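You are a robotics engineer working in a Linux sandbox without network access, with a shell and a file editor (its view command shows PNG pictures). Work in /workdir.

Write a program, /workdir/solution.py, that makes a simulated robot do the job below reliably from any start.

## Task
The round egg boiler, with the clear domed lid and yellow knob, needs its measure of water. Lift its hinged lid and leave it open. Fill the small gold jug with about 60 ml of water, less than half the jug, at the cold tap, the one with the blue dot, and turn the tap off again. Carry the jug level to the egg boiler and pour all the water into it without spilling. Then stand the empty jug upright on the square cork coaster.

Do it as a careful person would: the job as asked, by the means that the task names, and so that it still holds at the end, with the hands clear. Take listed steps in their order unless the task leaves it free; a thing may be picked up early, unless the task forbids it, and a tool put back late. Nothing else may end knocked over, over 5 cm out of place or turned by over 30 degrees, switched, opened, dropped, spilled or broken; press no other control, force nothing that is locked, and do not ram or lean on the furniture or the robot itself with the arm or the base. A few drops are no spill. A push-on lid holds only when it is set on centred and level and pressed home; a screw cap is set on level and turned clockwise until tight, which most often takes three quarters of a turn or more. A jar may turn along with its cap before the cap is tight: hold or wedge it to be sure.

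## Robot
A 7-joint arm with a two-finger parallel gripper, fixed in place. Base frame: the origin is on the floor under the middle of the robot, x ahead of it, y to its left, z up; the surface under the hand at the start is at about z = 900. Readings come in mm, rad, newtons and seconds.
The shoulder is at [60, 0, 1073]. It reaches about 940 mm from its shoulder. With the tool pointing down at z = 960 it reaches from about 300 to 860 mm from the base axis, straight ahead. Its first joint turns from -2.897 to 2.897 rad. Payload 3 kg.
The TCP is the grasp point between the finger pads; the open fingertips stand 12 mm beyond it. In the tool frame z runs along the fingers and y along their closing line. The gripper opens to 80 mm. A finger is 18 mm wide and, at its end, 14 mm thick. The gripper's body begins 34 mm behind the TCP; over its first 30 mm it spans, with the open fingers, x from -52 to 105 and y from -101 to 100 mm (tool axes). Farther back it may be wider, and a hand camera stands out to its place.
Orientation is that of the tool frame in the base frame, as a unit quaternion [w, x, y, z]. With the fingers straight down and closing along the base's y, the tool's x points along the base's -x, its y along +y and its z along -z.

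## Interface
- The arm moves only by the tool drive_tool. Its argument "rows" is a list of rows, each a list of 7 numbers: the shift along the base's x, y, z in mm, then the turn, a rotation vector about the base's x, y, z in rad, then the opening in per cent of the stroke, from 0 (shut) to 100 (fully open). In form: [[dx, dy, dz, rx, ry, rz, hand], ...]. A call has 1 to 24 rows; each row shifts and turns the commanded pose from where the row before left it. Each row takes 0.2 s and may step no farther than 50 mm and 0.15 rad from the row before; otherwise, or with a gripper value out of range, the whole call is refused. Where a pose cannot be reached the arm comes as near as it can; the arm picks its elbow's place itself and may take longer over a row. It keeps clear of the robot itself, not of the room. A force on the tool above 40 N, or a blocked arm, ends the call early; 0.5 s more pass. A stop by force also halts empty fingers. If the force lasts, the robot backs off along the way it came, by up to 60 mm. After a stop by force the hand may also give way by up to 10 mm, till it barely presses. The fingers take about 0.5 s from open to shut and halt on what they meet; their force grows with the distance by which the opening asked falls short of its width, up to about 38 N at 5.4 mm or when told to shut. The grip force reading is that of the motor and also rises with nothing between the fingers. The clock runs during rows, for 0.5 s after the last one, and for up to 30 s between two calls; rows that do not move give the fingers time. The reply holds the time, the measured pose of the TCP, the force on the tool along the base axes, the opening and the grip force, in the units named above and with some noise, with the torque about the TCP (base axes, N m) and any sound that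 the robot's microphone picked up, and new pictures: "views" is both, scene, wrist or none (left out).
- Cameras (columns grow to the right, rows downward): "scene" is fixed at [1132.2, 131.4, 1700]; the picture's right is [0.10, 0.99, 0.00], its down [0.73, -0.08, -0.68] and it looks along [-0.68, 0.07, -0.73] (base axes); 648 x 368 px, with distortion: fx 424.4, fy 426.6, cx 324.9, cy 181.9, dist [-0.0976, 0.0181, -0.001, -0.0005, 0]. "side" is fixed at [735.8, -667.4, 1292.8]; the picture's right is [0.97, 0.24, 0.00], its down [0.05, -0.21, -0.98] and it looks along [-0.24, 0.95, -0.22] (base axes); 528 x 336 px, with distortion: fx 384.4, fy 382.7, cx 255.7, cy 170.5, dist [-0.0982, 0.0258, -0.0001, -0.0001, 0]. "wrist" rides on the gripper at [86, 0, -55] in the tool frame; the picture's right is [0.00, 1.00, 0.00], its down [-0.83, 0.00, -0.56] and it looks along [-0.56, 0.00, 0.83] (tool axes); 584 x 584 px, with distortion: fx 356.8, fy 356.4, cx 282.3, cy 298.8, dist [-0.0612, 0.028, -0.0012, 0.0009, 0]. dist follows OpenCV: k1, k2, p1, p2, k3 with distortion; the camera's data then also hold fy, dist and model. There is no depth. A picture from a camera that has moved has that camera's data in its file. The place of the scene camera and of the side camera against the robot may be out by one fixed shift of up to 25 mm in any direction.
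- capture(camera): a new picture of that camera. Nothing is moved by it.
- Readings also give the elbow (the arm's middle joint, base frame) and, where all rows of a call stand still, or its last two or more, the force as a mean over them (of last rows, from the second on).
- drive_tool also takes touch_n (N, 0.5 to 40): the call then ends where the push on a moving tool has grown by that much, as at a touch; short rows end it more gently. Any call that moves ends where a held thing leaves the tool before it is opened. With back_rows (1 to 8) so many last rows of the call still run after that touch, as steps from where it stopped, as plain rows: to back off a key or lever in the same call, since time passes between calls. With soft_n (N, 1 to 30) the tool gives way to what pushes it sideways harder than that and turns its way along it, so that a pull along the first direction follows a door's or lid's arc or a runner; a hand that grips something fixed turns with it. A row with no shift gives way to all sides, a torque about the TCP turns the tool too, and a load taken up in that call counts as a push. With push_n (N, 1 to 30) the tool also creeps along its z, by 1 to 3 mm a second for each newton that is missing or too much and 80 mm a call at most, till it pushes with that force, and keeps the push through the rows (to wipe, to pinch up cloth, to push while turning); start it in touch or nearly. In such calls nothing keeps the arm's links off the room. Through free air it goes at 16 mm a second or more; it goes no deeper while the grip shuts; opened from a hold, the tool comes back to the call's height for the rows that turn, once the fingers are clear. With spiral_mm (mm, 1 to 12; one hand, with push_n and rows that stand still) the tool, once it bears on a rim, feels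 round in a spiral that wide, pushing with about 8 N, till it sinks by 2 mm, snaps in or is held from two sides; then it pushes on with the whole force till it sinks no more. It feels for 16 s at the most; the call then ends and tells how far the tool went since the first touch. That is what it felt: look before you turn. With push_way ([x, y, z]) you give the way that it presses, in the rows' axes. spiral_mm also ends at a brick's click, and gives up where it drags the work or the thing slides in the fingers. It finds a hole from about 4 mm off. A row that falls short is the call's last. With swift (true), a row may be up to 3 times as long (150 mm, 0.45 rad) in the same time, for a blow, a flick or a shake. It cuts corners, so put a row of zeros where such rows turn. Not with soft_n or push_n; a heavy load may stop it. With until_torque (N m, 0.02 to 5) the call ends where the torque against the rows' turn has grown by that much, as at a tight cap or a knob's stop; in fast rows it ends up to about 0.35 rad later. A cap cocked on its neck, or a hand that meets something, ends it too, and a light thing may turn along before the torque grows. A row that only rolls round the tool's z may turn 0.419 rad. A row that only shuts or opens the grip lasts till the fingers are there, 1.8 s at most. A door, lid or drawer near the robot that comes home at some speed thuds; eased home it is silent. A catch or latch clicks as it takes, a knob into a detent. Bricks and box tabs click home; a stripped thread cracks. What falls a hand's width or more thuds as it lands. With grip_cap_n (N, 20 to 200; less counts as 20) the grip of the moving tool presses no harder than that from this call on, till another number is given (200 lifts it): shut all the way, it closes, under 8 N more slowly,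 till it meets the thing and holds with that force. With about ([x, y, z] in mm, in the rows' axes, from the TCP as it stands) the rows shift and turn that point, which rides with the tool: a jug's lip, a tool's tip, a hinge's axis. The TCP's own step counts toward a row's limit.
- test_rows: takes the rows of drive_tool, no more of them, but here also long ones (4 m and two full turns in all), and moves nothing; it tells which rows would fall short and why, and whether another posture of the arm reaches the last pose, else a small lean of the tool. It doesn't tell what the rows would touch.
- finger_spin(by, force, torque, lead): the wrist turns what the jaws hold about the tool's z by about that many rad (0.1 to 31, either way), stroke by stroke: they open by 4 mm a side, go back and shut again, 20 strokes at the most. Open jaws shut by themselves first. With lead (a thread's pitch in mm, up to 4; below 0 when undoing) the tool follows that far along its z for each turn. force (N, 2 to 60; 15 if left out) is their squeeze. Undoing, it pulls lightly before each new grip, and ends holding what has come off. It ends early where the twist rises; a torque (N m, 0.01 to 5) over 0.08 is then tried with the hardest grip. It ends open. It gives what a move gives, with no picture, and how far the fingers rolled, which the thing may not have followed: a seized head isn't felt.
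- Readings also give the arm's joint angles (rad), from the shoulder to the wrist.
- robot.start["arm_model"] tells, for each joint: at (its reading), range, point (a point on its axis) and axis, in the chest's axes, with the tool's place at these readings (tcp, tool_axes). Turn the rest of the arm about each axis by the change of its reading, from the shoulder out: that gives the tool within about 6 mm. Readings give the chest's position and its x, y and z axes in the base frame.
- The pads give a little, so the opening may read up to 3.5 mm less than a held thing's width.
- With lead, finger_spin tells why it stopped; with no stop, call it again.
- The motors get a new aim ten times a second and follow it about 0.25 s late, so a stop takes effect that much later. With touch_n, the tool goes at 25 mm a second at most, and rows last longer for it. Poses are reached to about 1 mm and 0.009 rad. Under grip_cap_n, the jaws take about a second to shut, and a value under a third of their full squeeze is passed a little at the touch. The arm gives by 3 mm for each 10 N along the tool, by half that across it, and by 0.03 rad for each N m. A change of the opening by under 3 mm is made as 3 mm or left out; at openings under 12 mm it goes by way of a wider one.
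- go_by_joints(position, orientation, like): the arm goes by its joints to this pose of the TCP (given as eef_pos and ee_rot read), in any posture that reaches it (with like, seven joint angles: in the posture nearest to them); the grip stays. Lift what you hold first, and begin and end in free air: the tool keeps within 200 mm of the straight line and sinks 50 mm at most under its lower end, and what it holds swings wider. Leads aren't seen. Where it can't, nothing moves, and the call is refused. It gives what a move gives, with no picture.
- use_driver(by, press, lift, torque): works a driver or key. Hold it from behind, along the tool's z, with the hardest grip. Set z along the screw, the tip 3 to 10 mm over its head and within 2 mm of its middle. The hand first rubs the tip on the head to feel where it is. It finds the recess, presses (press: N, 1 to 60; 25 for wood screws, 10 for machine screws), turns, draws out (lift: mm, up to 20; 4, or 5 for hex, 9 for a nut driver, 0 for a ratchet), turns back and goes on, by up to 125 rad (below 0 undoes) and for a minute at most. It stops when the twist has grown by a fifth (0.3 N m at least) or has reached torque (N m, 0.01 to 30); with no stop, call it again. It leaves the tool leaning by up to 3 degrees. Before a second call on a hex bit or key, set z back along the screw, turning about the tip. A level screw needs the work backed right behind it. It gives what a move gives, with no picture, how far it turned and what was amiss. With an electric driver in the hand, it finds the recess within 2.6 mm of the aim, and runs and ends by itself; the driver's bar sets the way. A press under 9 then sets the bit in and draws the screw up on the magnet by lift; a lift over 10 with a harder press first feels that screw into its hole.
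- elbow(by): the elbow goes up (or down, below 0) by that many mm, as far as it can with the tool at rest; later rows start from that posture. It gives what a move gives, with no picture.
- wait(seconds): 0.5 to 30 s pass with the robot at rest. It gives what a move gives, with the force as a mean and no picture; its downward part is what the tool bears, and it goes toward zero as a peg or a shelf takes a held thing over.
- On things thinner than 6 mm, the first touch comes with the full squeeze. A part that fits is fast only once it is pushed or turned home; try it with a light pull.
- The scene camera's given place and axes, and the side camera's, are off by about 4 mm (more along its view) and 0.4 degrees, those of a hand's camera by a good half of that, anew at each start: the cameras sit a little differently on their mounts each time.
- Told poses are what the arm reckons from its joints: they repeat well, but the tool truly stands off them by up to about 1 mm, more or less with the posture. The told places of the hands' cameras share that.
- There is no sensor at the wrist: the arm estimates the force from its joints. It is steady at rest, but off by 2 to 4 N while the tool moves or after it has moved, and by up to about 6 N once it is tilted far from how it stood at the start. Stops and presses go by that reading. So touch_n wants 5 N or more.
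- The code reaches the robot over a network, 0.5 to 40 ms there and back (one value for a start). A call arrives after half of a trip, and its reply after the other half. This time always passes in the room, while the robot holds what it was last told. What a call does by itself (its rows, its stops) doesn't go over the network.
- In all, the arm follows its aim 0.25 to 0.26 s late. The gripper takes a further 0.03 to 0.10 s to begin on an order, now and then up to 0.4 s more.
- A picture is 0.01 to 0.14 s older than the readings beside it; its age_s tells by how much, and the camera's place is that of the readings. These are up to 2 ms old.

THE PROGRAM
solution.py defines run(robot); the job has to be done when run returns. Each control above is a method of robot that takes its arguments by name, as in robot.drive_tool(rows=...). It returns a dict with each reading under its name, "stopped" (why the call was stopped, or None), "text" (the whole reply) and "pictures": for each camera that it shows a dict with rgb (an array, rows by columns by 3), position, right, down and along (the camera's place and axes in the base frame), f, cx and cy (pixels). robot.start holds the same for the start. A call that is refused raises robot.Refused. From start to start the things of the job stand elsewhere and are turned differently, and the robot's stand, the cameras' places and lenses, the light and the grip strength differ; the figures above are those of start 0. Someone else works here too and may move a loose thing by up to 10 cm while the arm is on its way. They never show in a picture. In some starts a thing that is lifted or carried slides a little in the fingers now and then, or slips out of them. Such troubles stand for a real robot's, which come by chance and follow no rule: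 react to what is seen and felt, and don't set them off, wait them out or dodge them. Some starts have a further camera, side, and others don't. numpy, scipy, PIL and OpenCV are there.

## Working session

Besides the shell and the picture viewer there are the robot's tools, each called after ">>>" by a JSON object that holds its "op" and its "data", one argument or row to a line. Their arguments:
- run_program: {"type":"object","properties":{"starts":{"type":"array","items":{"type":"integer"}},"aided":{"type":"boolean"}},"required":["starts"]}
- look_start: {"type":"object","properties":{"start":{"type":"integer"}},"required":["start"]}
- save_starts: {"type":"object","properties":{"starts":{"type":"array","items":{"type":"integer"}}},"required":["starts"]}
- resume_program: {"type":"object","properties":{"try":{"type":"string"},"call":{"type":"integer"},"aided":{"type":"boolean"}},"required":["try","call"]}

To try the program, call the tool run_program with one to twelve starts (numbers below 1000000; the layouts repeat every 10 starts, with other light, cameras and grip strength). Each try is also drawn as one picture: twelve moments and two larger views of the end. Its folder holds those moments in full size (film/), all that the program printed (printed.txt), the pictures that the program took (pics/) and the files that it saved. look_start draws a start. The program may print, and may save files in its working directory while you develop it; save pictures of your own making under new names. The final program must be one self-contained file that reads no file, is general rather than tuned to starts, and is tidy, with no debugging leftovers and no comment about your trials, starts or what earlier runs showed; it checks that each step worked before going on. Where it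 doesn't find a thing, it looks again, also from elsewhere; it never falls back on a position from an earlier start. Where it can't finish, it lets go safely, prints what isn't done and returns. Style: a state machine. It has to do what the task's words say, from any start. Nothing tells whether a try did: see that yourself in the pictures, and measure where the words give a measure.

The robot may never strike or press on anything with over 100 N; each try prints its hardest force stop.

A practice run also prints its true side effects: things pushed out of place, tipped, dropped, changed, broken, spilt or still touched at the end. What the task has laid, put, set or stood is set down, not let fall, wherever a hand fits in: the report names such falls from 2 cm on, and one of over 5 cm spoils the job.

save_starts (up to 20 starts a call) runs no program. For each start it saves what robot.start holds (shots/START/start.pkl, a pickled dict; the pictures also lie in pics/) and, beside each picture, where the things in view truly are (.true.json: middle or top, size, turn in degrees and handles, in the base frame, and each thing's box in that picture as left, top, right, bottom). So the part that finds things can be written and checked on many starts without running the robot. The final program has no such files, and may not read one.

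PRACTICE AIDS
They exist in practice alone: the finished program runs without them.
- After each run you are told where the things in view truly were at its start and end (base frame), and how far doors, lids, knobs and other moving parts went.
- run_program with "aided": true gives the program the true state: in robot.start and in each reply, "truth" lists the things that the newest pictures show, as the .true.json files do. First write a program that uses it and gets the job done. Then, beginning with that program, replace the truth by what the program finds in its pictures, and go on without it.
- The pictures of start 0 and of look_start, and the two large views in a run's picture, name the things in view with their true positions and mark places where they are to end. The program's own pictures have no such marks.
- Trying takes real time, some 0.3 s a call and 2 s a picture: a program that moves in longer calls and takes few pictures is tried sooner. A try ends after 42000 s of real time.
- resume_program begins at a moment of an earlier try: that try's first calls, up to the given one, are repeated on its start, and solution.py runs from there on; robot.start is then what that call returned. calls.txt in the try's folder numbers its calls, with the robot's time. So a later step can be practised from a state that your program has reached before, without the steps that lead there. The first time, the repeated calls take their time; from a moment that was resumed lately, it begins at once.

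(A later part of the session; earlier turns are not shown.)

```bash
cd /workdir && ls && wc -l src/*.py && cat build.sh && cat src/a_geo.py src/b_plan.py
```

```text
build.sh
dev
pics
runs
shots
solution.py
src
start0
  133 src/a_geo.py
  376 src/b_plan.py
  105 src/c_arm.py
  327 src/d_eyes.py
   56 src/d_eyes_truth.py
  402 src/e_job.py
   70 src/z_dbg.py
 1469 total
#!/bin/bash
cd /workdir
case $1 in
 truth) cat src/a_geo.py src/b_plan.py src/c_arm.py src/d_eyes_truth.py src/e_job.py src/z_dbg.py > solution.py;;
 dev) cat src/a_geo.py src/b_plan.py src/c_arm.py src/d_eyes.py src/e_job.py src/z_dbg.py > solution.py;;
 final) cat src/a_geo.py src/b_plan.py src/c_arm.py src/d_eyes.py src/e_job.py > solution.py;;
esac
"""Give the egg boiler its measure of water.

A state machine (class Job) runs the steps.  Things are found with the wrist camera,
motions are chosen by simulating the arm among the known obstacles, and the water is
weighed with the arm's force reading.  Lengths are mm, angles degrees unless noted.
Poses are 4 x 4 matrices in the base frame.
"""
from collections import Counter, namedtuple
from contextlib import suppress
from itertools import compress, product

import cv2
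import numpy as np
from scipy.optimize import minimize
from scipy.spatial.transform import Rotation

TOP = 900.0                       # height of the worktop
SHOULDER = np.array([60.0, 0.0])
MAST, MAST_HEAD = (-172.0, 165.0), (-100.0, 195.0, 1535.0)        # on the robot's stand
MEASURE, ENOUGH = 60.0, 45.0      # ml wanted, and the least that will do

# Jug frame: origin under its axis, x toward the spout.
SPOUT = (36.0, 0.0, 84.0)
JUG_PROFILE = [(0, 23), (6, 29), (16, 34), (28, 35.5), (42, 33.5), (56, 28), (68, 24.5),
               (77, 26), (84, 28.5)]                              # height, radius
JUG_HANDLE = [(-27, 73), (-42, 76), (-54, 73), (-63, 64), (-65, 53), (-59, 42), (-47, 33),
              (-34, 28)]                                          # x, z of its centre line

# Boiler frame: origin under its centre, x toward the hinge.
BOILER_RADIUS, BOILER_RIM = 85.0, 70.0
HINGE = (90.0, 0.0, 72.0)
KNOB = (-28.0, 0.0, 159.0)
LID_OPEN, LID_PUSHED = 78.0, 86.0                                 # least angle of an open lid, and the aim

# Tap frame: origin under the cold tap's pillar, x toward the wall, y toward the hot tap.
HOT_TAP = (6.0, 190.0)
DOT_HEIGHT = 153.0
LEVER = (-75.0, 0.0, 149.0)
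OUTLET = (-135.0, 0.0, 85.0)
BASIN = (-383.0, -88.0, -105.0, 270.0)                            # x from, to, y from, to
FRONT_EDGE = -520.0               # x of the worktop's edge
TRICKLE = 9.5                     # turn of the lever that gives a thin stream

COASTER_SIDE, COASTER_HEIGHT = 90.0, 5.0


class Trouble(Exception):
    """A step did not go as it should."""


# ---------------------------------------------------------------------------- geometry

def shift(x=0.0, y=0.0, z=0.0):
    """Translation; like turn and tool, it takes arrays and then gives a stack of poses."""
    x, y, z = np.broadcast_arrays(x, y, z)
    pose = np.tile(np.eye(4), x.shape + (1, 1))
    pose[..., 0, 3], pose[..., 1, 3], pose[..., 2, 3] = x, y, z
    return pose


def turn(axis, degrees):
    angle = np.radians(degrees)
    i, j = {"x": (1, 2), "y": (2, 0), "z": (0, 1)}[axis]
    pose = np.tile(np.eye(4), np.shape(angle) + (1, 1))
    pose[..., i, i] = pose[..., j, j] = np.cos(angle)
    pose[..., j, i], pose[..., i, j] = np.sin(angle), -np.sin(angle)
    return pose


def tool(tilt, roll=0.0):
    """The tool pointing down, tilted toward x; unrolled, its camera is on the near side."""
    return turn("y", 180.0 - np.asarray(tilt)) @ turn("z", roll)


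def standing(x, y, yaw, z=TOP):
    return shift(x, y, z) @ turn("z", yaw)


def turned_about(point, axis, degrees):
    return shift(*point) @ turn(axis, degrees) @ shift(*np.negative(point))


def place(pose, points):
    """Points given in the frame of pose, as points of the base frame."""
    points = np.asarray(points, float)
    if points.ndim == 1:
        return pose[..., :3, :3] @ points + pose[..., :3, 3]
    return points @ np.swapaxes(pose[..., :3, :3], -1, -2) + pose[..., None, :3, 3]


def seen_from(pose, points):
    """Coordinates (x, y, z) of base points in the frame of pose."""
    return np.moveaxis((points - pose[:3, 3]) @ pose[:3, :3], -1, 0)


def heading(vector):
    return np.degrees(np.arctan2(vector[..., 1], vector[..., 0]))


def bearing(point):
    """Direction from the shoulder to a point."""
    return heading(np.asarray(point)[..., :2] - SHOULDER)


def yaw_of(pose):
    return heading(pose[..., :3, 0])


def wrap(degrees):
    return (degrees + 180.0) % 360.0 - 180.0


def apart(a, b):
    """Horizontal distance between two poses."""
    return float(np.linalg.norm(a[:2, 3] - b[:2, 3]))


def twist(start, end):
    """Rotation vector (rad, base axes) that turns one pose into the other."""
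    change = end[..., :3, :3] @ np.swapaxes(start[..., :3, :3], -1, -2)
    return Rotation.from_matrix(change).as_rotvec()


def to_corner(a, b):
    """Signed distance to the region in which both a and b are negative."""
    return np.hypot(np.maximum(a, 0), np.maximum(b, 0)) + np.minimum(np.maximum(a, b), 0)


def to_segment(points, a, b):
    along = np.clip((points - a) @ (b - a) / ((b - a) @ (b - a)), 0, 1)
    return np.linalg.norm(points - a - along[..., None] * (b - a), axis=-1)


# ---------------------------------------------------------------------------- planning

class World:
    """What is known of the things, and how far a point is from the nearest of them."""

    def __init__(self):
        self.taps = self.boiler = self.jug = self.coaster = None
        self.lid = 0.0
        self.lever = 0.0

    def on_worktop(self, points):
        x = seen_from(self.taps, points)[0]
        return (x > FRONT_EDGE) & (x < 20)

    def clearance(self, points, lid=None, jug=True):
        height = points[..., 2] - TOP
        gaps = [to_corner(np.linalg.norm(points[..., :2] - SHOULDER, axis=-1) - 140, height - 290),
                to_corner(np.linalg.norm(points[..., :2] - MAST, axis=-1) - 25, height - 680),
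                np.linalg.norm(points - MAST_HEAD, axis=-1) - 65]
        if self.taps is None:
            gaps.append(height)
        else:
            gaps += self._sink_gaps(points, height)
        if self.boiler is not None:
            gaps += self._boiler_gaps(points, height, self.lid if lid is None else lid)
        if self.jug is not None and jug:
            x, y, _ = seen_from(self.jug, points)
            gaps.append(to_corner(np.hypot(x - np.clip(x, -35, 0), y) - 36, height - 86))
        return np.minimum.reduce(gaps)

    def _sink_gaps(self, points, height):
        x, y, _ = seen_from(self.taps, points)
        inside = np.minimum.reduce([x - BASIN[0], BASIN[1] - x, y - BASIN[2], BASIN[3] - y])
        over_basin = np.where(height > 0, np.hypot(inside, height), np.minimum(inside, height + 155))
        gaps = [np.where(inside > 0, over_basin, height),
                to_corner(60 - x, height - 400),                  # what stands on the sill
                200 - x,                                          # the window
                to_corner(330 - y, height - 140)]                 # the draining board
        for tap, lever in ((self.taps, self.lever), (self.taps @ shift(*HOT_TAP), 0.0)):
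            for frame, a, b, radius in ((tap, (0, 0, 0), (0, 0, 135), 22),
                                        (tap, (0, 0, 70), (-120, 0, 106), 14),
                                        (tap, (-120, 0, 106), (-134, 0, 97), 13),
                                        (tap @ turn("z", lever), (0, 0, 140), (-84, 0, 150), 8)):
                gaps.append(to_segment(points, place(frame, a), place(frame, b)) - radius)
        if self.boiler is not None:                               # stores along the wall
            beyond = seen_from(self.taps, self.boiler[:3, 3])[1] - 200
            gaps.append(to_corner(to_corner(y - beyond, -130 - x), height - 330))
        return gaps

    def _boiler_gaps(self, points, height, lid):
        x, y, _ = seen_from(self.boiler, points)
        gaps = [to_corner(np.hypot(x, y) - BOILER_RADIUS, height - BOILER_RIM),
                to_corner(np.hypot(x + 72, y) - 38, height - 50)]
        cos, sin = np.cos(np.radians(lid)), np.sin(np.radians(lid))
        x, z = x - HINGE[0], height - HINGE[2]
        x, z = cos * x - sin * z + HINGE[0], sin * x + cos * z    # in the lid's own frame
        gaps.append(np.maximum(np.sqrt(x * x + y * y + z * z) - BOILER_RADIUS - 2, -z))
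        gaps.append(np.sqrt((x - KNOB[0]) ** 2 + y * y + (z + HINGE[2] - KNOB[2]) ** 2) - 14)
        return gaps


class Kinematics:
    """The arm's model, for many postures at once."""

    def __init__(self, start):
        model = start["arm_model"]
        chest = np.array(start["chest position"], float)
        self.zero = np.array(model["at"])
        self.low, self.high = np.array(model["range"]).T
        self.low[3] = 0.47                                        # the arm is stretched here
        self.points = np.array(model["point"]) + chest
        self.axes = np.array(model["axis"]) / np.linalg.norm(model["axis"], axis=1)[:, None]
        self.screws = np.zeros((7, 4, 4))
        for screw, axis, point in zip(self.screws, self.axes, self.points):
            screw[:3, :3] = np.cross(np.eye(3), axis)
            screw[:3, 3] = np.cross(point, axis)
        self.tcp = shift(*(np.array(model["tcp"]) + chest))
        self.tcp[:3, :3] = Rotation.from_matrix(np.array(model["tool_axes"]).T).as_matrix()

    def forward(self, joints):
        """Pose of the tool, and a point on each joint's axis with that axis."""
        pose = np.tile(np.eye(4), (len(joints), 1, 1))
        points, axes = [], []
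        for i, screw in enumerate(self.screws):
            points.append(place(pose, self.points[i]))
            axes.append(pose[:, :3, :3] @ self.axes[i])
            angle = (joints[:, i] - self.zero[i])[:, None, None]
            pose = pose @ (np.eye(4) + np.sin(angle) * screw + (1 - np.cos(angle)) * (screw @ screw))
        return pose @ self.tcp, np.stack(points, 1), np.stack(axes, 1)

    def reach(self, joints, goals, rounds):
        """Least joint motion toward the goals, as the robot makes it; also the miss."""
        for step in range(rounds + 1):
            pose, points, axes = self.forward(joints)
            error = np.hstack([(goals - pose)[:, :3, 3] / 300, twist(pose, goals)])
            if step == rounds:
                return joints, 300 * np.linalg.norm(error, axis=1), points
            levers = pose[:, None, :3, 3] - points
            columns = np.concatenate([np.cross(axes, levers) / 300, axes], 2)
            gram = np.swapaxes(columns, 1, 2) @ columns + 1e-3 * np.eye(6)
            change = (columns @ np.linalg.solve(gram, error[..., None]))[..., 0]
            change /= np.maximum(1, np.abs(change).max(1, keepdims=True) / 0.4)
            joints = np.clip(joints + change, self.low, self.high)

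    def postures(self, goals, swing):
        """An elbow-up posture for each goal, with the elbow swung to a side."""
        joints = np.tile([swing, 0.3, -swing, 1.5, 0.0, 1.4, 0.0], (len(goals), 1))
        joints[:, 0] += np.radians(bearing(place(goals, (0, 0, -207))))
        between = np.swapaxes(self.forward(joints)[0][:, :3, :3], 1, 2) @ goals[:, :3, :3]
        roll = np.arctan2(between[:, 1, 0] - between[:, 0, 1], between[:, 0, 0] + between[:, 1, 1])
        middle = (self.low[6] + self.high[6]) / 2
        joints[:, 6] = (roll - middle + np.pi) % (2 * np.pi) - np.pi + middle
        return self.reach(np.clip(joints, self.low, self.high), goals, 16)[0]


# A way to do something: tool poses, a cost, the choices behind it, the lid's angle at each
# pose where it moves, the jug's pose in the tool where it is held, the first posture.
Route = namedtuple("Route", "poses cost choice lid held joints", defaults=(0.0, None, None, None, None))


class Planner:
    """Ranks routes by clearance, by distance from the joints' ends and by joint travel."""

    HAND = np.array([(0, y, z, 33) for y in (-72, -36, 0, 36, 72) for z in (-66, -98)]
                    + [(-32, 0, -54, 28), (50, 0, -75, 20), (84, 0, -57, 27),
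                       (0, 0, -145, 52), (0, 0, -207, 62), (0, 0, -255, 55)], float)
    FINGERS = np.array([(0, y, -8, 20) for y in (-40, 0, 40)], float)
    JUG = np.array([(0, 0, 43, 36), (4, 0, 66, 28)], float)
    # Along the forearm: share of its length, radius.
    FOREARM = np.array([(0, 90), (0.3, 75), (0.55, 75), (0.8, 85), (1.0, 85)])

    def __init__(self, start, world):
        self.model = Kinematics(start)
        self.world = world

    def rank(self, routes, joints=None, near=None, jug=True):
        """The workable routes, best first.

        They begin in the posture joints, else in one that is picked here and is, if possible,
        close to near.  Without jug, the standing jug does not count as an obstacle.
        """
        if not routes:
            return []
        poses = np.array([route.poses for route in routes])
        span = np.linalg.norm(place(poses, (0, 0, -207)) - self.model.points[0], axis=-1)
        within = span.max(1) < 805
        if not within.any():
            return []
        routes, poses = list(compress(routes, within)), poses[within]
        gaps = self._tool_gaps(routes, poses, jug)
        costs = np.array([route.cost for route in routes]) + 3 * self._crowding(gaps)
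        alive = np.flatnonzero(gaps.min(1) > 4)
        if not len(alive):
            return []
        if joints is None:
            first = np.vstack([self.model.postures(poses[alive, 0], swing) for swing in (-0.8, 0, 0.8)])
            alive = np.tile(alive, 3)
        else:
            first = np.tile(joints, (len(alive), 1))
        costs = costs[alive] + self._tracking_cost(first, poses[alive], jug) + 0.3 * np.abs(first[:, 2])
        if near is not None:
            costs += 0.15 * np.linalg.norm(first - near, axis=1)
        best = {}
        for i in np.argsort(costs):
            if np.isfinite(costs[i]) and alive[i] not in best:
                best[alive[i]] = routes[alive[i]]._replace(cost=costs[i], joints=first[i])
        return list(best.values())

    def transit(self, start, goal):
        """Postures that lead the empty hand from one posture to another through free air."""
        ways = []
        for out, back in product(self._escapes(start), self._escapes(goal)):
            stops = np.array([start] + out + back[::-1] + [goal])
            joints = np.vstack([np.linspace(a, b, 16) for a, b in zip(stops, stops[1:])])
            pose, points, _ = self.model.forward(joints)
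            gaps = np.minimum(self._gaps(pose, np.vstack([self.HAND, self.FINGERS])),
                              self._forearm_gaps(points))
            if gaps.min() > min(35, gaps[0] - 2, gaps[-1] - 2):
                ways.append((np.abs(np.diff(stops, axis=0)).max(1).sum() + 0.3 * len(stops), stops))
        if not ways:
            raise Trouble("no free way for the arm")
        return min(ways, key=lambda way: way[0])[1]

    def _escapes(self, joints):
        wrist = self.model.forward(joints[None])[1][0, 4]
        raised = joints - [0, 0.35, 0, 0, 0, 0, 0]
        ready = np.array([np.radians(min(bearing(wrist), 80)), -0.35, 0, 1.65, 0, 1.7, joints[6]])
        return [[], [raised], [ready], [raised, ready]]

    def _gaps(self, frames, spheres, **state):
        return (self.world.clearance(place(frames, spheres[:, :3]), **state) - spheres[:, 3]).min(-1)

    def _tool_gaps(self, routes, poses, jug):
        lid = None if routes[0].lid is None else np.array([route.lid for route in routes])[..., None]
        gaps = self._gaps(poses, self.HAND, lid=lid, jug=jug)
        if routes[0].held is not None:
            held = np.array([route.held for route in routes])[:, None]
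            gaps = np.minimum(gaps, self._gaps(poses @ held, self.JUG, jug=False))
        return gaps

    def _forearm_gaps(self, points, jug=True):
        elbow, wrist = points[:, None, 3], points[:, None, 4]
        centres = elbow + (wrist - elbow) * self.FOREARM[:, :1]
        return (self.world.clearance(centres, jug=jug) - self.FOREARM[:, 1]).min(-1)

    @staticmethod
    def _crowding(gaps):
        tight = np.clip(1 - gaps / 35, 0, 1) ** 2
        return tight.max(-1) + tight.mean(-1)

    def _tracking_cost(self, joints, poses, jug):
        worst_miss, travel, margins, gaps = 0.0, 0.0, [], []
        for goals in np.swapaxes(poses, 0, 1):
            moved, miss, points = self.model.reach(joints, goals, 3)
            travel = travel + np.linalg.norm(moved - joints, axis=1)
            joints, worst_miss = moved, np.maximum(worst_miss, miss)
            margins.append(np.minimum(joints - self.model.low, self.model.high - joints).min(1))
            gaps.append(self._forearm_gaps(points, jug))
        margin, gaps = np.min(margins, 0), np.transpose(gaps)
        cost = 0.15 * travel + 4 * np.clip(1 - margin / 0.5, 0, 1) ** 2 + 2 * self._crowding(gaps)
        return np.where((worst_miss < 3) & (margin > 0.1) & (gaps.min(1) > 0), cost, np.inf)


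# ---------------------------------------------------------------------------- routes

APPROACH = shift(z=-np.array([85.0, 55.0, 28.0, 0.0]))

# The tool's pose in the jug's frame, the opening to come with (%), the width when held.
Grip = namedtuple("Grip", "pose opening width")
HANDLE_GRIPS = [Grip(shift(x, 0, z) @ tool(tilt, roll), 50, (7, 17))
                for (x, z, tilt), roll in product([(-47, 72, 15), (-50, 71, 32), (-52, 70, 45)], (0, 180))]
NECK_GRIPS = [Grip(shift(z=70) @ turn("z", end + side) @ tool(tilt, roll) @ shift(z=-tilt / 9), 100, (42, 66))
              for end, side, tilt, roll in product((0, 180), range(-48, 49, 24), (0, 25, 45, 58), (0, 180))
              if tilt < 40 or abs(end + side) > 40]               # else the palm meets the handle


def knob_routes(world):
    """Lift the lid by its knob, as far as the arm can follow it."""
    share = np.r_[np.zeros(len(APPROACH) - 1), np.linspace(0, 1, 13), 1]
    back = np.concatenate([APPROACH, shift(z=np.r_[np.zeros(12), -60])])
    routes = []
    for end, first, last, lean, roll in product((92, 55, 45, 36), range(-30, 31, 15), range(-72, 37, 12),
                                                (0, -14, 14), (0, 180)):
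        if abs(last + end) <= 75:
            lid = world.lid + share * (end - world.lid)
            knob = place(turned_about(HINGE, "y", lid), np.add(KNOB, (0, 0, 2)))
            aim = tool(first + share * (last - first)) @ turn("x", lean) @ turn("z", roll)
            cost = (0 if end > 90 else 2 + (55 - end) / 15) + abs(last + end - first) / 100 + abs(lean) / 14
            routes.append(Route(world.boiler @ shift(*knob.T) @ aim @ back, cost, end, lid))
    return routes


def push_routes(world):
    """Reach under the half open lid with shut fingers, bear its rim up and back, and drop clear."""
    share = np.r_[0, 0, np.linspace(0, 1, 9), 1, 1]
    lid = (world.lid - 7) * (1 - share) + LID_PUSHED * share
    rim = place(turned_about(HINGE, "y", lid), (-BOILER_RADIUS, 0, HINGE[2]))
    from_rim = shift(np.r_[np.full(11, 9), 25, 25], 0, np.r_[-67, -32, np.full(9, 3), -3, -67])
    routes = []
    for side, first, last, roll in product(range(-60, 61, 15), (80, 70, 60), (60, 45, 30), (0, 180)):
        if first + world.lid >= 110:
            aim = turn("z", side) @ tool(first + share * (last - first)) @ from_rim @ turn("z", roll)
            cost = (side / 45) ** 2 + (last - 30) / 30
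            routes.append(Route(world.boiler @ shift(*rim.T) @ aim, cost, None, np.maximum(lid, world.lid)))
    return routes


def lever_pose(world, angle, aim):
    return world.taps @ turn("z", angle) @ shift(*LEVER) @ aim


def lever_routes(world):
    """Take the cold tap's lever and turn it a little either way."""
    routes = []
    for tilt, lean in product((10, 25, 38), range(-45, 46, 15)):
        aim = turn("x", lean) @ tool(tilt)
        sweep = lever_pose(world, np.array([-4.0, TRICKLE + 6]), aim)
        poses = np.concatenate([lever_pose(world, world.lever, aim) @ APPROACH, sweep])
        routes.append(Route(poses, (38 - tilt) / 60 + abs(lean) / 45, aim))
    return routes


def look_routes(mount, target, slant, distance, side=0.0):
    """Put the camera about a distance from the target, looking about slant off the vertical."""
    routes = []
    for more, farther, aside, high in product((0, 10, 20, 32), (1, 1.2, 1.5), range(-60, 61, 30), (0, 16)):
        ray = shift(*target) @ turn("z", bearing(target) + side + aside) @ turn("y", -slant - more)
        camera = ray @ shift(z=distance * farther) @ tool(high) @ turn("z", 90)
        routes.append(Route([camera @ np.linalg.inv(mount)],
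                            more / 10 + 5 * (farther - 1) + abs(aside) / 60 + high / 25))
    return routes


def fill_ends(world):
    """Jug poses down into the basin beside the stream and on to under it."""
    under = world.taps @ shift(OUTLET[0] - 5, 0, OUTLET[2] - SPOUT[2] - 28)
    steps = shift([-65, -65, 0], 0, [70, 0, 0])
    return [Route(under @ turn("z", yaw) @ steps, abs(yaw) / 120) for yaw in range(-60, 61, 15)]


def pour_ends(world):
    """Jug poses that tip it with its lip low over the boiler: over the spout, if there is room."""
    pitch = np.array([0, 25, 50, 70, 88, 106, 124.0])
    toward = bearing(world.boiler[:3, 3]) + 180
    centre = shift(*world.boiler[:3, 3])
    spots = [centre] + [shift(*place(world.boiler @ turn("z", way), (30, 0, 0))) for way in range(90, 271, 45)]
    ends = []
    for side, lift, run_in in product((0, -30, 30, -60, 60), (22, 50), (0, 70)):
        lip = np.array([JUG_PROFILE[-1][1] if side else SPOUT[0], 0, SPOUT[2]])
        front = np.array([(radius, 0, height) for height, radius in JUG_PROFILE]) - lip
        hang = np.maximum(-place(turn("y", pitch), front)[..., 2].min(1), 0)
        tipping = shift(-8, 0, BOILER_RIM + lift + hang) @ turn("y", pitch) @ shift(*-lip) @ turn("z", side)
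        slide = turn("z", toward) @ shift(run_in * np.clip(1 - pitch / 50, 0, 1)) @ turn("z", -toward)
        for spot, yaw in product(spots, range(0, 360, 15)):
            cost = apart(spot, centre) / 40 + abs(side) / 30 + lift / 30 + run_in / 200
            ends.append(Route(spot @ slide @ turn("z", yaw) @ tipping, cost))
    return ends


def stand_ends(point, cost=0.0, preference=0.0):
    """Jug poses down onto a point; the preference is for the handle toward the robot."""
    return [Route(standing(*point[:2], bearing(point) + yaw, point[2] + np.array([35.0, 15.0, 0.0])),
                  cost + preference * (yaw / 90) ** 2) for yaw in range(-180, 180, 30)]


def parking_ends(world):
    """Jug poses down onto free places along the front of the worktop, beside the sink."""
    ends = []
    for x, y in product((-410, -360, -310), range(-200, -601, -50)):
        spot = world.taps @ shift(x, y)
        behind = seen_from(world.boiler, spot[:3, 3])[0] > 40     # where the cord lies
        room = apart(spot, world.boiler)
        reach = np.linalg.norm(spot[:2, 3] - SHOULDER)
        if apart(spot, world.coaster) > 110 and room > (280 if behind else 170) and 350 < reach < 820:
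            cost = -y / 500 + max(0, 260 - room) / 60 + abs(reach - 560) / 200
            ends += stand_ends(spot[:3, 3], cost, 0.6)
    return ends


def carry_legs(world, start, end):
    """Level ways for the jug from one pose to another, with their costs."""
    share = np.linspace(0, 1, 10)
    points = np.array([start[:2, 3], end[:2, 3]])
    (near, far), (first, last) = np.linalg.norm(points - SHOULDER, axis=1), bearing(points)
    angle = np.radians(first + share * wrap(last - first))
    short = wrap(yaw_of(end) - yaw_of(start))
    for height, bow, spin in product((35, 95, 160, 290), (0, 90, 180), (short, short - np.copysign(360, short))):
        radius = near + share * (far - near) - bow * np.sin(np.pi * share)
        across = standing(SHOULDER[0] + radius * np.cos(angle), SHOULDER[1] + radius * np.sin(angle),
                          yaw_of(start) + share * spin, TOP + height)
        over_floor = 1 - world.on_worktop(across[:, :3, 3]).mean()
        yield across, height / 120 + bow / 180 + over_floor


def carry_routes(planner, grips, start, ends, joints=None, near=None):
    """Ranked routes that take the jug from start through one of the ends.

    With joints the jug is held already; without, the routes begin with the approach to it.
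    """
    if joints is None:
        approaches = [Route(start @ grip.pose @ APPROACH, 0.0, grip) for grip in grips]
        approaches = planner.rank(approaches, jug=False)[:8]
    else:
        approaches = [Route(np.zeros((0, 4, 4)), 0.0, grip) for grip in grips]
    routes = []
    for approach in approaches:
        grip = approach.choice
        held = np.linalg.inv(grip.pose)
        goals = [Route(end.poses @ grip.pose, end.cost, end, held=held) for end in ends]
        for end in [goal.choice for goal in planner.rank(goals, jug=False)[:12]]:
            for leg, cost in carry_legs(planner.world, start, end.poses[0]):
                poses = np.concatenate([approach.poses, leg @ grip.pose, end.poses @ grip.pose])
                routes.append(Route(poses, end.cost + cost, (grip, leg, end.poses), held=held))
    return planner.rank(routes, joints, near, jug=False)
```

```bash
cd /workdir && cat src/c_arm.py src/d_eyes.py
```

```text
# ---------------------------------------------------------------------------- the arm

class Arm:
    """Moves the tool and keeps track of the pose that it has been told."""

    ROW_TIME, ROWS_A_CALL = 0.2, 24

    def __init__(self, robot, planner):
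        self.robot, self.planner = robot, planner
        self.reply = robot.start
        self.pose = self.measured
        self.opening = 100.0 * min(1.0, self.width / 80.0)

    @property
    def measured(self):
        w, x, y, z = self.reply["ee_rot"]
        pose = shift(*self.reply["eef_pos"])
        pose[:3, :3] = Rotation.from_quat([x, y, z, w]).as_matrix()
        return pose

    @property
    def joints(self):
        return np.array(self.reply["joint angles"])

    @property
    def width(self):
        return self.reply["grip_width"]

    @property
    def time(self):
        return self.reply["t"]

    def follow(self, poses, speed=180.0, spin=38.0, **options):
        """Straight moves through the poses, a repeated pose being a pause; False if stopped."""
        rows, goals, last = [], [], self.pose
        for pose in poses:
            step, swing = pose[:3, 3] - last[:3, 3], twist(last, pose)
            seconds = max(np.linalg.norm(step) / speed, np.degrees(np.linalg.norm(swing)) / spin)
            count = max(1, int(np.ceil(seconds / self.ROW_TIME)))
            for share in np.arange(1, count + 1) / count:
                goal = shift(*(last[:3, 3] + share * step))
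                goal[:3, :3] = Rotation.from_rotvec(share * swing).as_matrix() @ last[:3, :3]
                goals.append(goal)
                rows.append(np.r_[step / count, swing / count, self.opening].tolist())
            last = pose
        for first in range(0, len(rows), self.ROWS_A_CALL):
            batch = rows[first:first + self.ROWS_A_CALL]
            self.reply = self.robot.drive_tool(rows=batch, **options)
            if not self._arrived(goals[first + len(batch) - 1]):
                return False
        return True

    def move(self, poses, **options):
        if not self.follow(poses, **options):
            raise Trouble(f"the arm did not get there ({self.reply['stopped'] or 'out of reach'})")

    def _arrived(self, goal):
        measured = self.measured
        there = (not self.reply["stopped"] and np.linalg.norm(measured[:3, 3] - goal[:3, 3]) < 6
                 and np.linalg.norm(twist(measured, goal)) < 0.06)
        self.pose = goal if there else measured
        return there

    def go(self, joints):
        """Take the empty hand through free air to a posture."""
        stops = self.planner.transit(self.joints, joints)
        for start, end in zip(stops, stops[1:]):
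            count = int(np.ceil(max(np.abs(end - start) / [0.9, 0.7, 0.9, 0.7, 1.2, 0.9, 3.0])))
            postures = np.linspace(start, end, count + 1)
            for before, posture in zip(postures, postures[1:]):
                self._swing(self.planner.model.forward(np.linspace(before, posture, 7)[1:])[0], posture)

    def _swing(self, poses, posture):
        x, y, z, w = Rotation.from_matrix(poses[-1, :3, :3]).as_quat().tolist()
        try:
            self.reply = self.robot.go_by_joints(position=poses[-1, :3, 3].tolist(),
                                                 orientation=[w, x, y, z], like=posture.tolist())
        except self.robot.Refused:
            return self.move(poses)
        if not self._arrived(poses[-1]):
            raise Trouble("the arm was stopped on its way")

    def open(self, opening):
        if opening != self.opening:
            self.opening = opening
            self.follow([self.pose] * 2)

    def shut(self, force=200):
        """Shut the fingers and give the width of what they hold."""
        self.opening = 0
        self.follow([self.pose] * 3, grip_cap_n=force)
        return self.width

    def back_off(self, distance=85.0):
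        self.move([self.pose @ shift(z=-distance)], speed=120)

    def weigh(self):
        """The time and the mean force on the resting tool."""
        self.reply = self.robot.wait(seconds=0.5)
        return np.r_[self.time, self.reply["mean force"]]

    def picture(self):
        return self.robot.capture(camera="wrist")["pictures"]["wrist"]


# ---------------------------------------------------------------------------- seeing

def ring(radius, height, x=0.0):
    angle = np.linspace(0, 2 * np.pi, 20, endpoint=False)
    return np.c_[x + radius * np.cos(angle), radius * np.sin(angle), np.full(len(angle), height)]


def box(xs, ys, zs):
    return np.array(list(product(xs, ys, zs)), float)


def ramp(values, low, high):
    return np.clip((values - low) / (high - low), 0, 1)


class Shape:
    """Convex pieces, each the hull of its points."""

    def __init__(self, *pieces):
        self.points = np.vstack(pieces)
        self.cuts = np.cumsum([len(piece) for piece in pieces])[:-1]

    @classmethod
    def chain(cls, *sections):
        """Each series of sections is joined up, one section to the next."""
        return cls(*[np.vstack(pair) for series in sections for pair in zip(series, series[1:])])


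BEAD = 5.8 * np.array([way / np.linalg.norm(way) for way in box(*[(-1, 0, 1)] * 3) if way.any()])
JUG = Shape.chain([ring(radius, height) for height, radius in JUG_PROFILE],
                  [BEAD + (x, 0, z) for x, z in JUG_HANDLE], [ring(26, 78), ring(4, SPOUT[2], SPOUT[0] - 3)])
JUG_MOUTH = Shape(ring(24, SPOUT[2]))
BOILER = Shape(np.vstack([ring(80, 5), ring(BOILER_RADIUS, 14), ring(BOILER_RADIUS, BOILER_RIM)]),
               box((-95, -70), (-36, 36), (11, 46)))
BOILER_MOUTH = Shape(ring(77, BOILER_RIM))
SWITCH = Shape(box((-103, -96), (-9, 9), (22, 38)))
DOME = Shape(np.vstack([ring(86, 72), ring(81, 100), ring(61, 125), ring(30, 140)]))
LID_KNOB = Shape.chain([ring(6, 141, KNOB[0]), ring(6, 150, KNOB[0]), ring(12.5, 153, KNOB[0]),
                        ring(11.5, 164, KNOB[0])])
COASTER = Shape(box(*[(-COASTER_SIDE / 2, COASTER_SIDE / 2)] * 2, (1, COASTER_HEIGHT)))
FINGER = Shape.chain([box((-10, 10), (-1, 16), [13]), box((-11, 11), (-1, 18), [-12]),
                      box((-14, 14), (6, 45), [-34])])
PALM = Shape(box((-52, 33), (-100, 100), [-33]))

SOLID, VAGUE, OTHER = 1, 2, 3     # parts of a mask: in the thing's colour, perhaps so, not so

# A thing as seen: its pose, how well the picture agrees (0 to 1), how much of it is in view.
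Sighting = namedtuple("Sighting", "pose match share")


class View:
    """One wrist picture: where points fall in it, and how much of each sought colour it shows."""

    def __init__(self, picture):
        self.pose = shift(*picture["position"])
        axes = np.transpose([picture[axis] for axis in ("right", "down", "along")])
        self.pose[:3, :3] = Rotation.from_matrix(axes).as_matrix()
        self.lens = np.array([[picture["f"], 0, picture["cx"]], [0, picture["fy"], picture["cy"]], [0, 0, 1.0]])
        self.distortion = np.array(picture["dist"], float)
        rgb = cv2.GaussianBlur(picture["rgb"].astype(np.float32), (0, 0), 0.7)
        hue, colourful, value = cv2.split(cv2.cvtColor(self._balanced(rgb), cv2.COLOR_RGB2HSV))
        self.grey = rgb.mean(2)
        self.light = value / np.median(value)
        self.free = np.ones(hue.shape, bool)                      # not covered by the hand or its load
        red = np.abs(wrap(hue))
        self.colours = {
            "gold": ramp(colourful, 0.15, 0.31) * ramp(hue, 30.5, 33.5) * ramp(hue, 47, 43),
            "cork": (ramp(colourful, 0.22, 0.36) * ramp(hue, 20, 24) * ramp(hue, 34.5, 32)
                     * ramp(self.light, 0.3, 0.45)),
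            "cream": (ramp(colourful, 0.07, 0.16) * ramp(colourful, 0.5, 0.4)
                      * ramp(hue, 41, 46) * ramp(hue, 74, 64) * ramp(self.light, 0.35, 0.5)),
            "orange": ramp(colourful, 0.35, 0.55) * ramp(red, 26, 22),
            "blue": ramp(colourful, 0.14, 0.26) * ramp(np.abs(hue - 228), 22, 14) * ramp(self.light, 0.45, 0.6),
            "red": ramp(colourful, 0.14, 0.26) * ramp(red, 16, 10) * ramp(self.light, 0.45, 0.6)}

    @staticmethod
    def _balanced(rgb):
        """The picture without its colour cast: the commonest nearly grey tint is made grey."""
        sample = rgb[::4, ::4].reshape(-1, 3)
        sample = np.maximum(sample[(sample.min(1) > 50) & (sample.max(1) < 245)], 1)
        tints, cast = np.log(sample / sample[:, 1:2]), np.zeros(3)
        for width in (0.12, 0.08, 0.05, 0.05):
            weights = np.exp(-((tints - cast) ** 2).sum(1) / (2 * width ** 2))
            cast = weights @ tints / max(weights.sum(), 1e-9)
        return rgb * np.exp(-cast).astype(np.float32)

    def pixels(self, points):
        x, y, depth = seen_from(self.pose, points)
        x, y = x / np.maximum(depth, 3), y / np.maximum(depth, 3)
        k1, k2, p1, p2, k3 = self.distortion
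        square = np.minimum(x * x + y * y, 2.5)
        gain = 1 + square * (k1 + square * (k2 + square * k3)) + 2 * (p1 * y + p2 * x)
        flat = np.stack([x * gain + p2 * square, y * gain + p1 * square], -1)
        return np.clip(flat * np.diag(self.lens)[:2] + self.lens[:2, 2], -4000, 4000)

    def draw(self, *layers):
        """Mask of layers (shape, pose, value), each drawn over those before."""
        mask = np.zeros(self.free.shape, np.uint8)
        for shape, pose, value in layers:
            corners = np.int32(np.round(16 * self.pixels(place(pose, shape.points))))
            for piece in np.split(corners, shape.cuts):
                cv2.fillConvexPoly(mask, cv2.convexHull(piece), value, shift=4)
        return mask

    def cover(self, *parts):
        """Disregard what lies behind the parts (shape, pose)."""
        mask = self.draw(*[(shape, pose, OTHER) for shape, pose in parts])
        self.free &= cv2.dilate(mask, np.ones((5, 5), np.uint8)) == 0

    def share_in_view(self, points):
        columns, rows = np.int32(self.pixels(points)).T + 1
        free = np.pad(self.free, 1)
        return free[np.clip(rows, 0, free.shape[0] - 1), np.clip(columns, 0, free.shape[1] - 1)].mean()

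    def patches(self, colour, height):
        """Patches of a colour, largest first, as (point, area in mm²) if they lie at that height."""
        mask = np.uint8((self.colours[colour] > 0.5) & self.free)
        _, _, stats, centres = cv2.connectedComponentsWithStats(mask)
        found = []
        for i in 1 + np.argsort(-stats[1:, cv2.CC_STAT_AREA])[:40]:
            flat = cv2.undistortPoints(centres[i].reshape(1, 1, 2), self.lens, self.distortion).ravel()
            ray = self.pose[:3, :3] @ np.r_[flat, 1]
            depth = (TOP + height - self.pose[2, 3]) / min(ray[2], -1e-3)
            point = self.pose[:3, 3] + depth * ray
            if 250 < np.linalg.norm(point[:2] - SHOULDER) < 1100:
                area = stats[i, cv2.CC_STAT_AREA] * (depth / self.lens[0, 0]) ** 2 / np.linalg.norm(ray)
                found.append((point, area))
        return found

    def score(self, colour, mask, strictness=1.0):
        """Pixels of the colour on a thing's mask, less those that lack it on its solid part."""
        left, top, width, height = cv2.boundingRect(mask)
        part = np.s_[top:top + height, left:left + width]
        mask, found = mask[part] * self.free[part], self.colours[colour][part]
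        solid = found[mask == SOLID]
        return float(solid.sum() + found[mask == VAGUE].sum() - strictness * (1 - solid).sum())

    def match(self, colour, mask):
        """The colour's share on the thing's solid part, less its share in a band round the thing."""
        near, far = (cv2.dilate(mask, np.ones((size, size), np.uint8)) > 0 for size in (5, 15))
        inside, outside = (cv2.mean(self.colours[colour], np.uint8(part & self.free))[0]
                           for part in (mask == SOLID, far & ~near))
        return inside - outside


def climb(score, start, steps):
    """The figures near start that score best."""
    for scale in (1.0, 0.3):
        simplex = np.vstack([start, start + scale * np.diag(steps)])
        options = {"initial_simplex": simplex, "xatol": 0.4, "fatol": np.inf, "maxfev": 120}
        start = minimize(lambda figures: -score(figures), start, method="Nelder-Mead", options=options).x
    return start


class Eyes:
    """Finds the things by fitting their outlines to the colours in wrist pictures."""

    # Its colour and shape, the height and the areas of its patches, and the first guesses at a patch.
    Look = namedtuple("Look", "colour shape height areas offsets yaws")
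    LOOKS = {"jug": Look("gold", JUG, 45, (1500, 11000), (-14, 0, 14), range(0, 360, 20)),
             "boiler": Look("cream", BOILER, 45, (500, 20000), range(-80, 81, 20), range(0, 360, 40)),
             "coaster": Look("cork", COASTER, 5, (1200, 11000), (-14, 0, 14), range(0, 90, 15))}
    SURE, GOOD, POOR = 0.8, 0.6, 0.42                             # grades of a match

    def __init__(self, arm, world):
        self.arm, self.world = arm, world
        self.mount = np.linalg.inv(arm.pose) @ View(arm.reply["pictures"]["wrist"]).pose

    def view(self):
        view = View(self.arm.picture())
        hand, gap = self._hand(view), shift(y=self.arm.width / 2)
        view.cover((PALM, hand), (FINGER, hand @ gap), (FINGER, hand @ turn("z", 180) @ gap))
        return view

    def _hand(self, view):
        return view.pose @ np.linalg.inv(self.mount)

    # ---- things on the worktop

    def search(self, view, name):
        """All sightings of the thing in the view."""
        if name == "taps":
            return self._taps(view)
        look, sightings = self.LOOKS[name], []
        points = [point for point, area in view.patches(look.colour, look.height)
                  if look.areas[0] < area < look.areas[1]]
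        for point in points[:4]:
            if all(np.linalg.norm(point[:2] - seen.pose[:2, 3]) > 110 for seen in sightings):
                guesses = [standing(point[0] + x, point[1] + y, yaw)
                           for x, y, yaw in product(look.offsets, look.offsets, look.yaws)]
                seen = self._refine(view, name, self._rough(view, name, guesses))
                if seen.match > self.GOOD and seen.share > 0.7:
                    sightings.append(seen)
        return sightings

    def note(self, name, sightings):
        """Take the best of the sightings that lie on the worktop as the thing's pose, if any."""
        sightings = [seen for seen in sightings if name == "taps" or self.world.on_worktop(seen.pose[:3, 3])]
        if sightings:
            setattr(self.world, name, max(sightings, key=lambda seen: seen.match).pose)
        return bool(sightings)

    def locate(self, view, name):
        """Measure a thing in a view that is aimed at it; False if it does not show."""
        world = self.world
        if name != "jug" and world.jug is not None:
            view.cover((JUG, world.jug))
        sightings = self.search(view, name)
        if not sightings and name != "taps":
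            seen = self._refine(view, name, getattr(world, name))
            sightings = [seen] if seen.match > self.GOOD and seen.share > 0.35 else []
        if not self.note(name, sightings):
            return False
        if name == "boiler":
            world.lid = self._lid_angle(view)
            world.boiler = self._refine(view, name, world.boiler).pose
        if name == "jug" and world.coaster is not None and apart(world.jug, world.coaster) < 55:
            raised = standing(*world.jug[:2, 3], yaw_of(world.jug), TOP + COASTER_HEIGHT)
            world.jug = self._refine(view, name, raised).pose
        return True

    def unmoved(self, view, name):
        """Whether the thing is where it is thought to be, as far as the view tells."""
        known = getattr(self.world, name)
        if view.share_in_view(place(known, self.LOOKS[name].shape.points)) < 0.25:
            return True
        seen = self._refine(view, name, known)
        return (seen.match > self.POOR and apart(seen.pose, known) < 13
                and abs(wrap(yaw_of(seen.pose) - yaw_of(known))) < 22)

    def _taps(self, view):
        dots = [[point for point, area in view.patches(colour, DOT_HEIGHT) if 12 < area < 220]
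                for colour in ("blue", "red")]
        sightings = []
        for blue, red in product(*dots):
            miss = abs(np.linalg.norm(red - blue) - np.hypot(*HOT_TAP))
            yaw = heading(red - blue) - heading(np.array(HOT_TAP))
            if miss < 12 and abs(wrap(yaw - bearing(blue))) < 70:
                sightings.append(Sighting(standing(*blue[:2], yaw), 1 - miss / 30, 1.0))
        return sightings

    def _lid_angle(self, view):
        """The angle that best explains the knob and the part of the rim that the lid leaves bare."""
        return max(range(96), key=lambda lid: view.score("cream", self._boiler(view, self.world.boiler, lid))
                   - abs(lid - self.world.lid))

    def _rough(self, view, name, guesses):
        """The best of the guesses, fitted leniently and tried at all turns."""
        def score(pose):
            return self._score(view, name, pose, 0.25)

        pose = self._fit(score, max(guesses, key=score))
        turns = [turned_about(pivot, "z", np.arange(0, 360, 8)) for pivot in ((0, 0, 0), KNOB)]
        return self._fit(score, max(pose @ np.concatenate(turns), key=score))

    def _refine(self, view, name, pose):
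        return self._sighting(view, name, self._fit(lambda pose: self._score(view, name, pose), pose))

    @staticmethod
    def _fit(score, pose):
        level = pose[2, 3]
        return standing(*climb(lambda figures: score(standing(*figures, level)),
                               np.r_[pose[:2, 3], yaw_of(pose)], (6, 6, 8)), level)

    def _sighting(self, view, name, pose):
        look = self.LOOKS[name]
        return Sighting(pose, view.match(look.colour, self._outline(view, name, pose)),
                        view.share_in_view(place(pose, look.shape.points)))

    def _score(self, view, name, pose, strictness=1.0):
        score = view.score(self.LOOKS[name].colour, self._outline(view, name, pose), strictness)
        if name == "boiler":
            score += view.score("orange", view.draw((SWITCH, pose, SOLID)), 0.25)
        return score

    def _outline(self, view, name, pose):
        if name == "boiler":
            return self._boiler(view, pose, self.world.lid)
        if name == "jug":
            return view.draw((JUG, pose, SOLID), (JUG_MOUTH, pose, VAGUE))
        return view.draw((COASTER, pose, SOLID))

    @staticmethod
    def _boiler(view, pose, lid):
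        hinged = pose @ turned_about(HINGE, "y", lid)
        lid_layers = [(DOME, hinged, OTHER), (LID_KNOB, hinged, SOLID)]
        x, _, z = seen_from(hinged, view.pose[:3, 3]) - KNOB
        knob_in_front = z - 0.25 * x > -15
        return view.draw((BOILER, pose, SOLID), (BOILER_MOUTH, pose, OTHER), (SWITCH, pose, OTHER),
                         *lid_layers[::1 if knob_in_front else -1])

    # ---- the jug in the hand, and water

    def held_jug(self, view, expected):
        """The jug's pose in the tool's frame; it may have turned and shifted between the pads."""
        hand = self._hand(view)

        def held(figures):
            return shift(*figures[1:]) @ turn("y", figures[0]) @ expected

        def score(figures):
            return self._score(view, "jug", hand @ held(figures)) - 40 * (figures[1:] ** 2).sum()

        start = max((np.array([pitch, 0.0, 0.0, 0.0]) for pitch in range(-24, 25, 3)), key=score)
        found = held(climb(score, start, (3, 3, 3, 3)))
        if self._sighting(view, "jug", hand @ found).match < self.POOR:
            raise Trouble("the jug does not sit properly in the hand")
        return found

    def water_in_jug(self, view):
        """Seen from above, water shows light through the neck and a bare bottom dark."""
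        neck = view.draw((Shape(ring(19, 68)), self.world.jug, SOLID))
        depths = [neck & view.draw((Shape(ring(radius, height)), self.world.jug, SOLID))
                  for height, radius in ((4, 20), (12, 26), (20, 29))]
        sight = next((depth for depth in depths if depth.sum() > 0.12 * neck.sum()), neck)
        return np.median(view.light[sight > 0]) > 0.38

    def stream(self, view):
        """Whether water runs: it shows as light dashes under the outlet, before the basin's wall."""
        line = view.pixels(place(self.world.taps, [(OUTLET[0], 0, z) for z in range(30, -100, -1)]))
        along = (line[-1] - line[0]) / np.linalg.norm(line[-1] - line[0])
        across = np.arange(-30, 31)[:, None] * [-along[1], along[0]]
        strip = cv2.blur(cv2.remap(view.grey, np.float32(line[:, None] + across), None, cv2.INTER_LINEAR), (1, 3))
        wall = cv2.morphologyEx(strip, cv2.MORPH_OPEN, np.ones((1, 13), np.uint8))
        return (strip > 1.12 * wall + 1)[:, 14:47].any(1).mean() > 0.3
```

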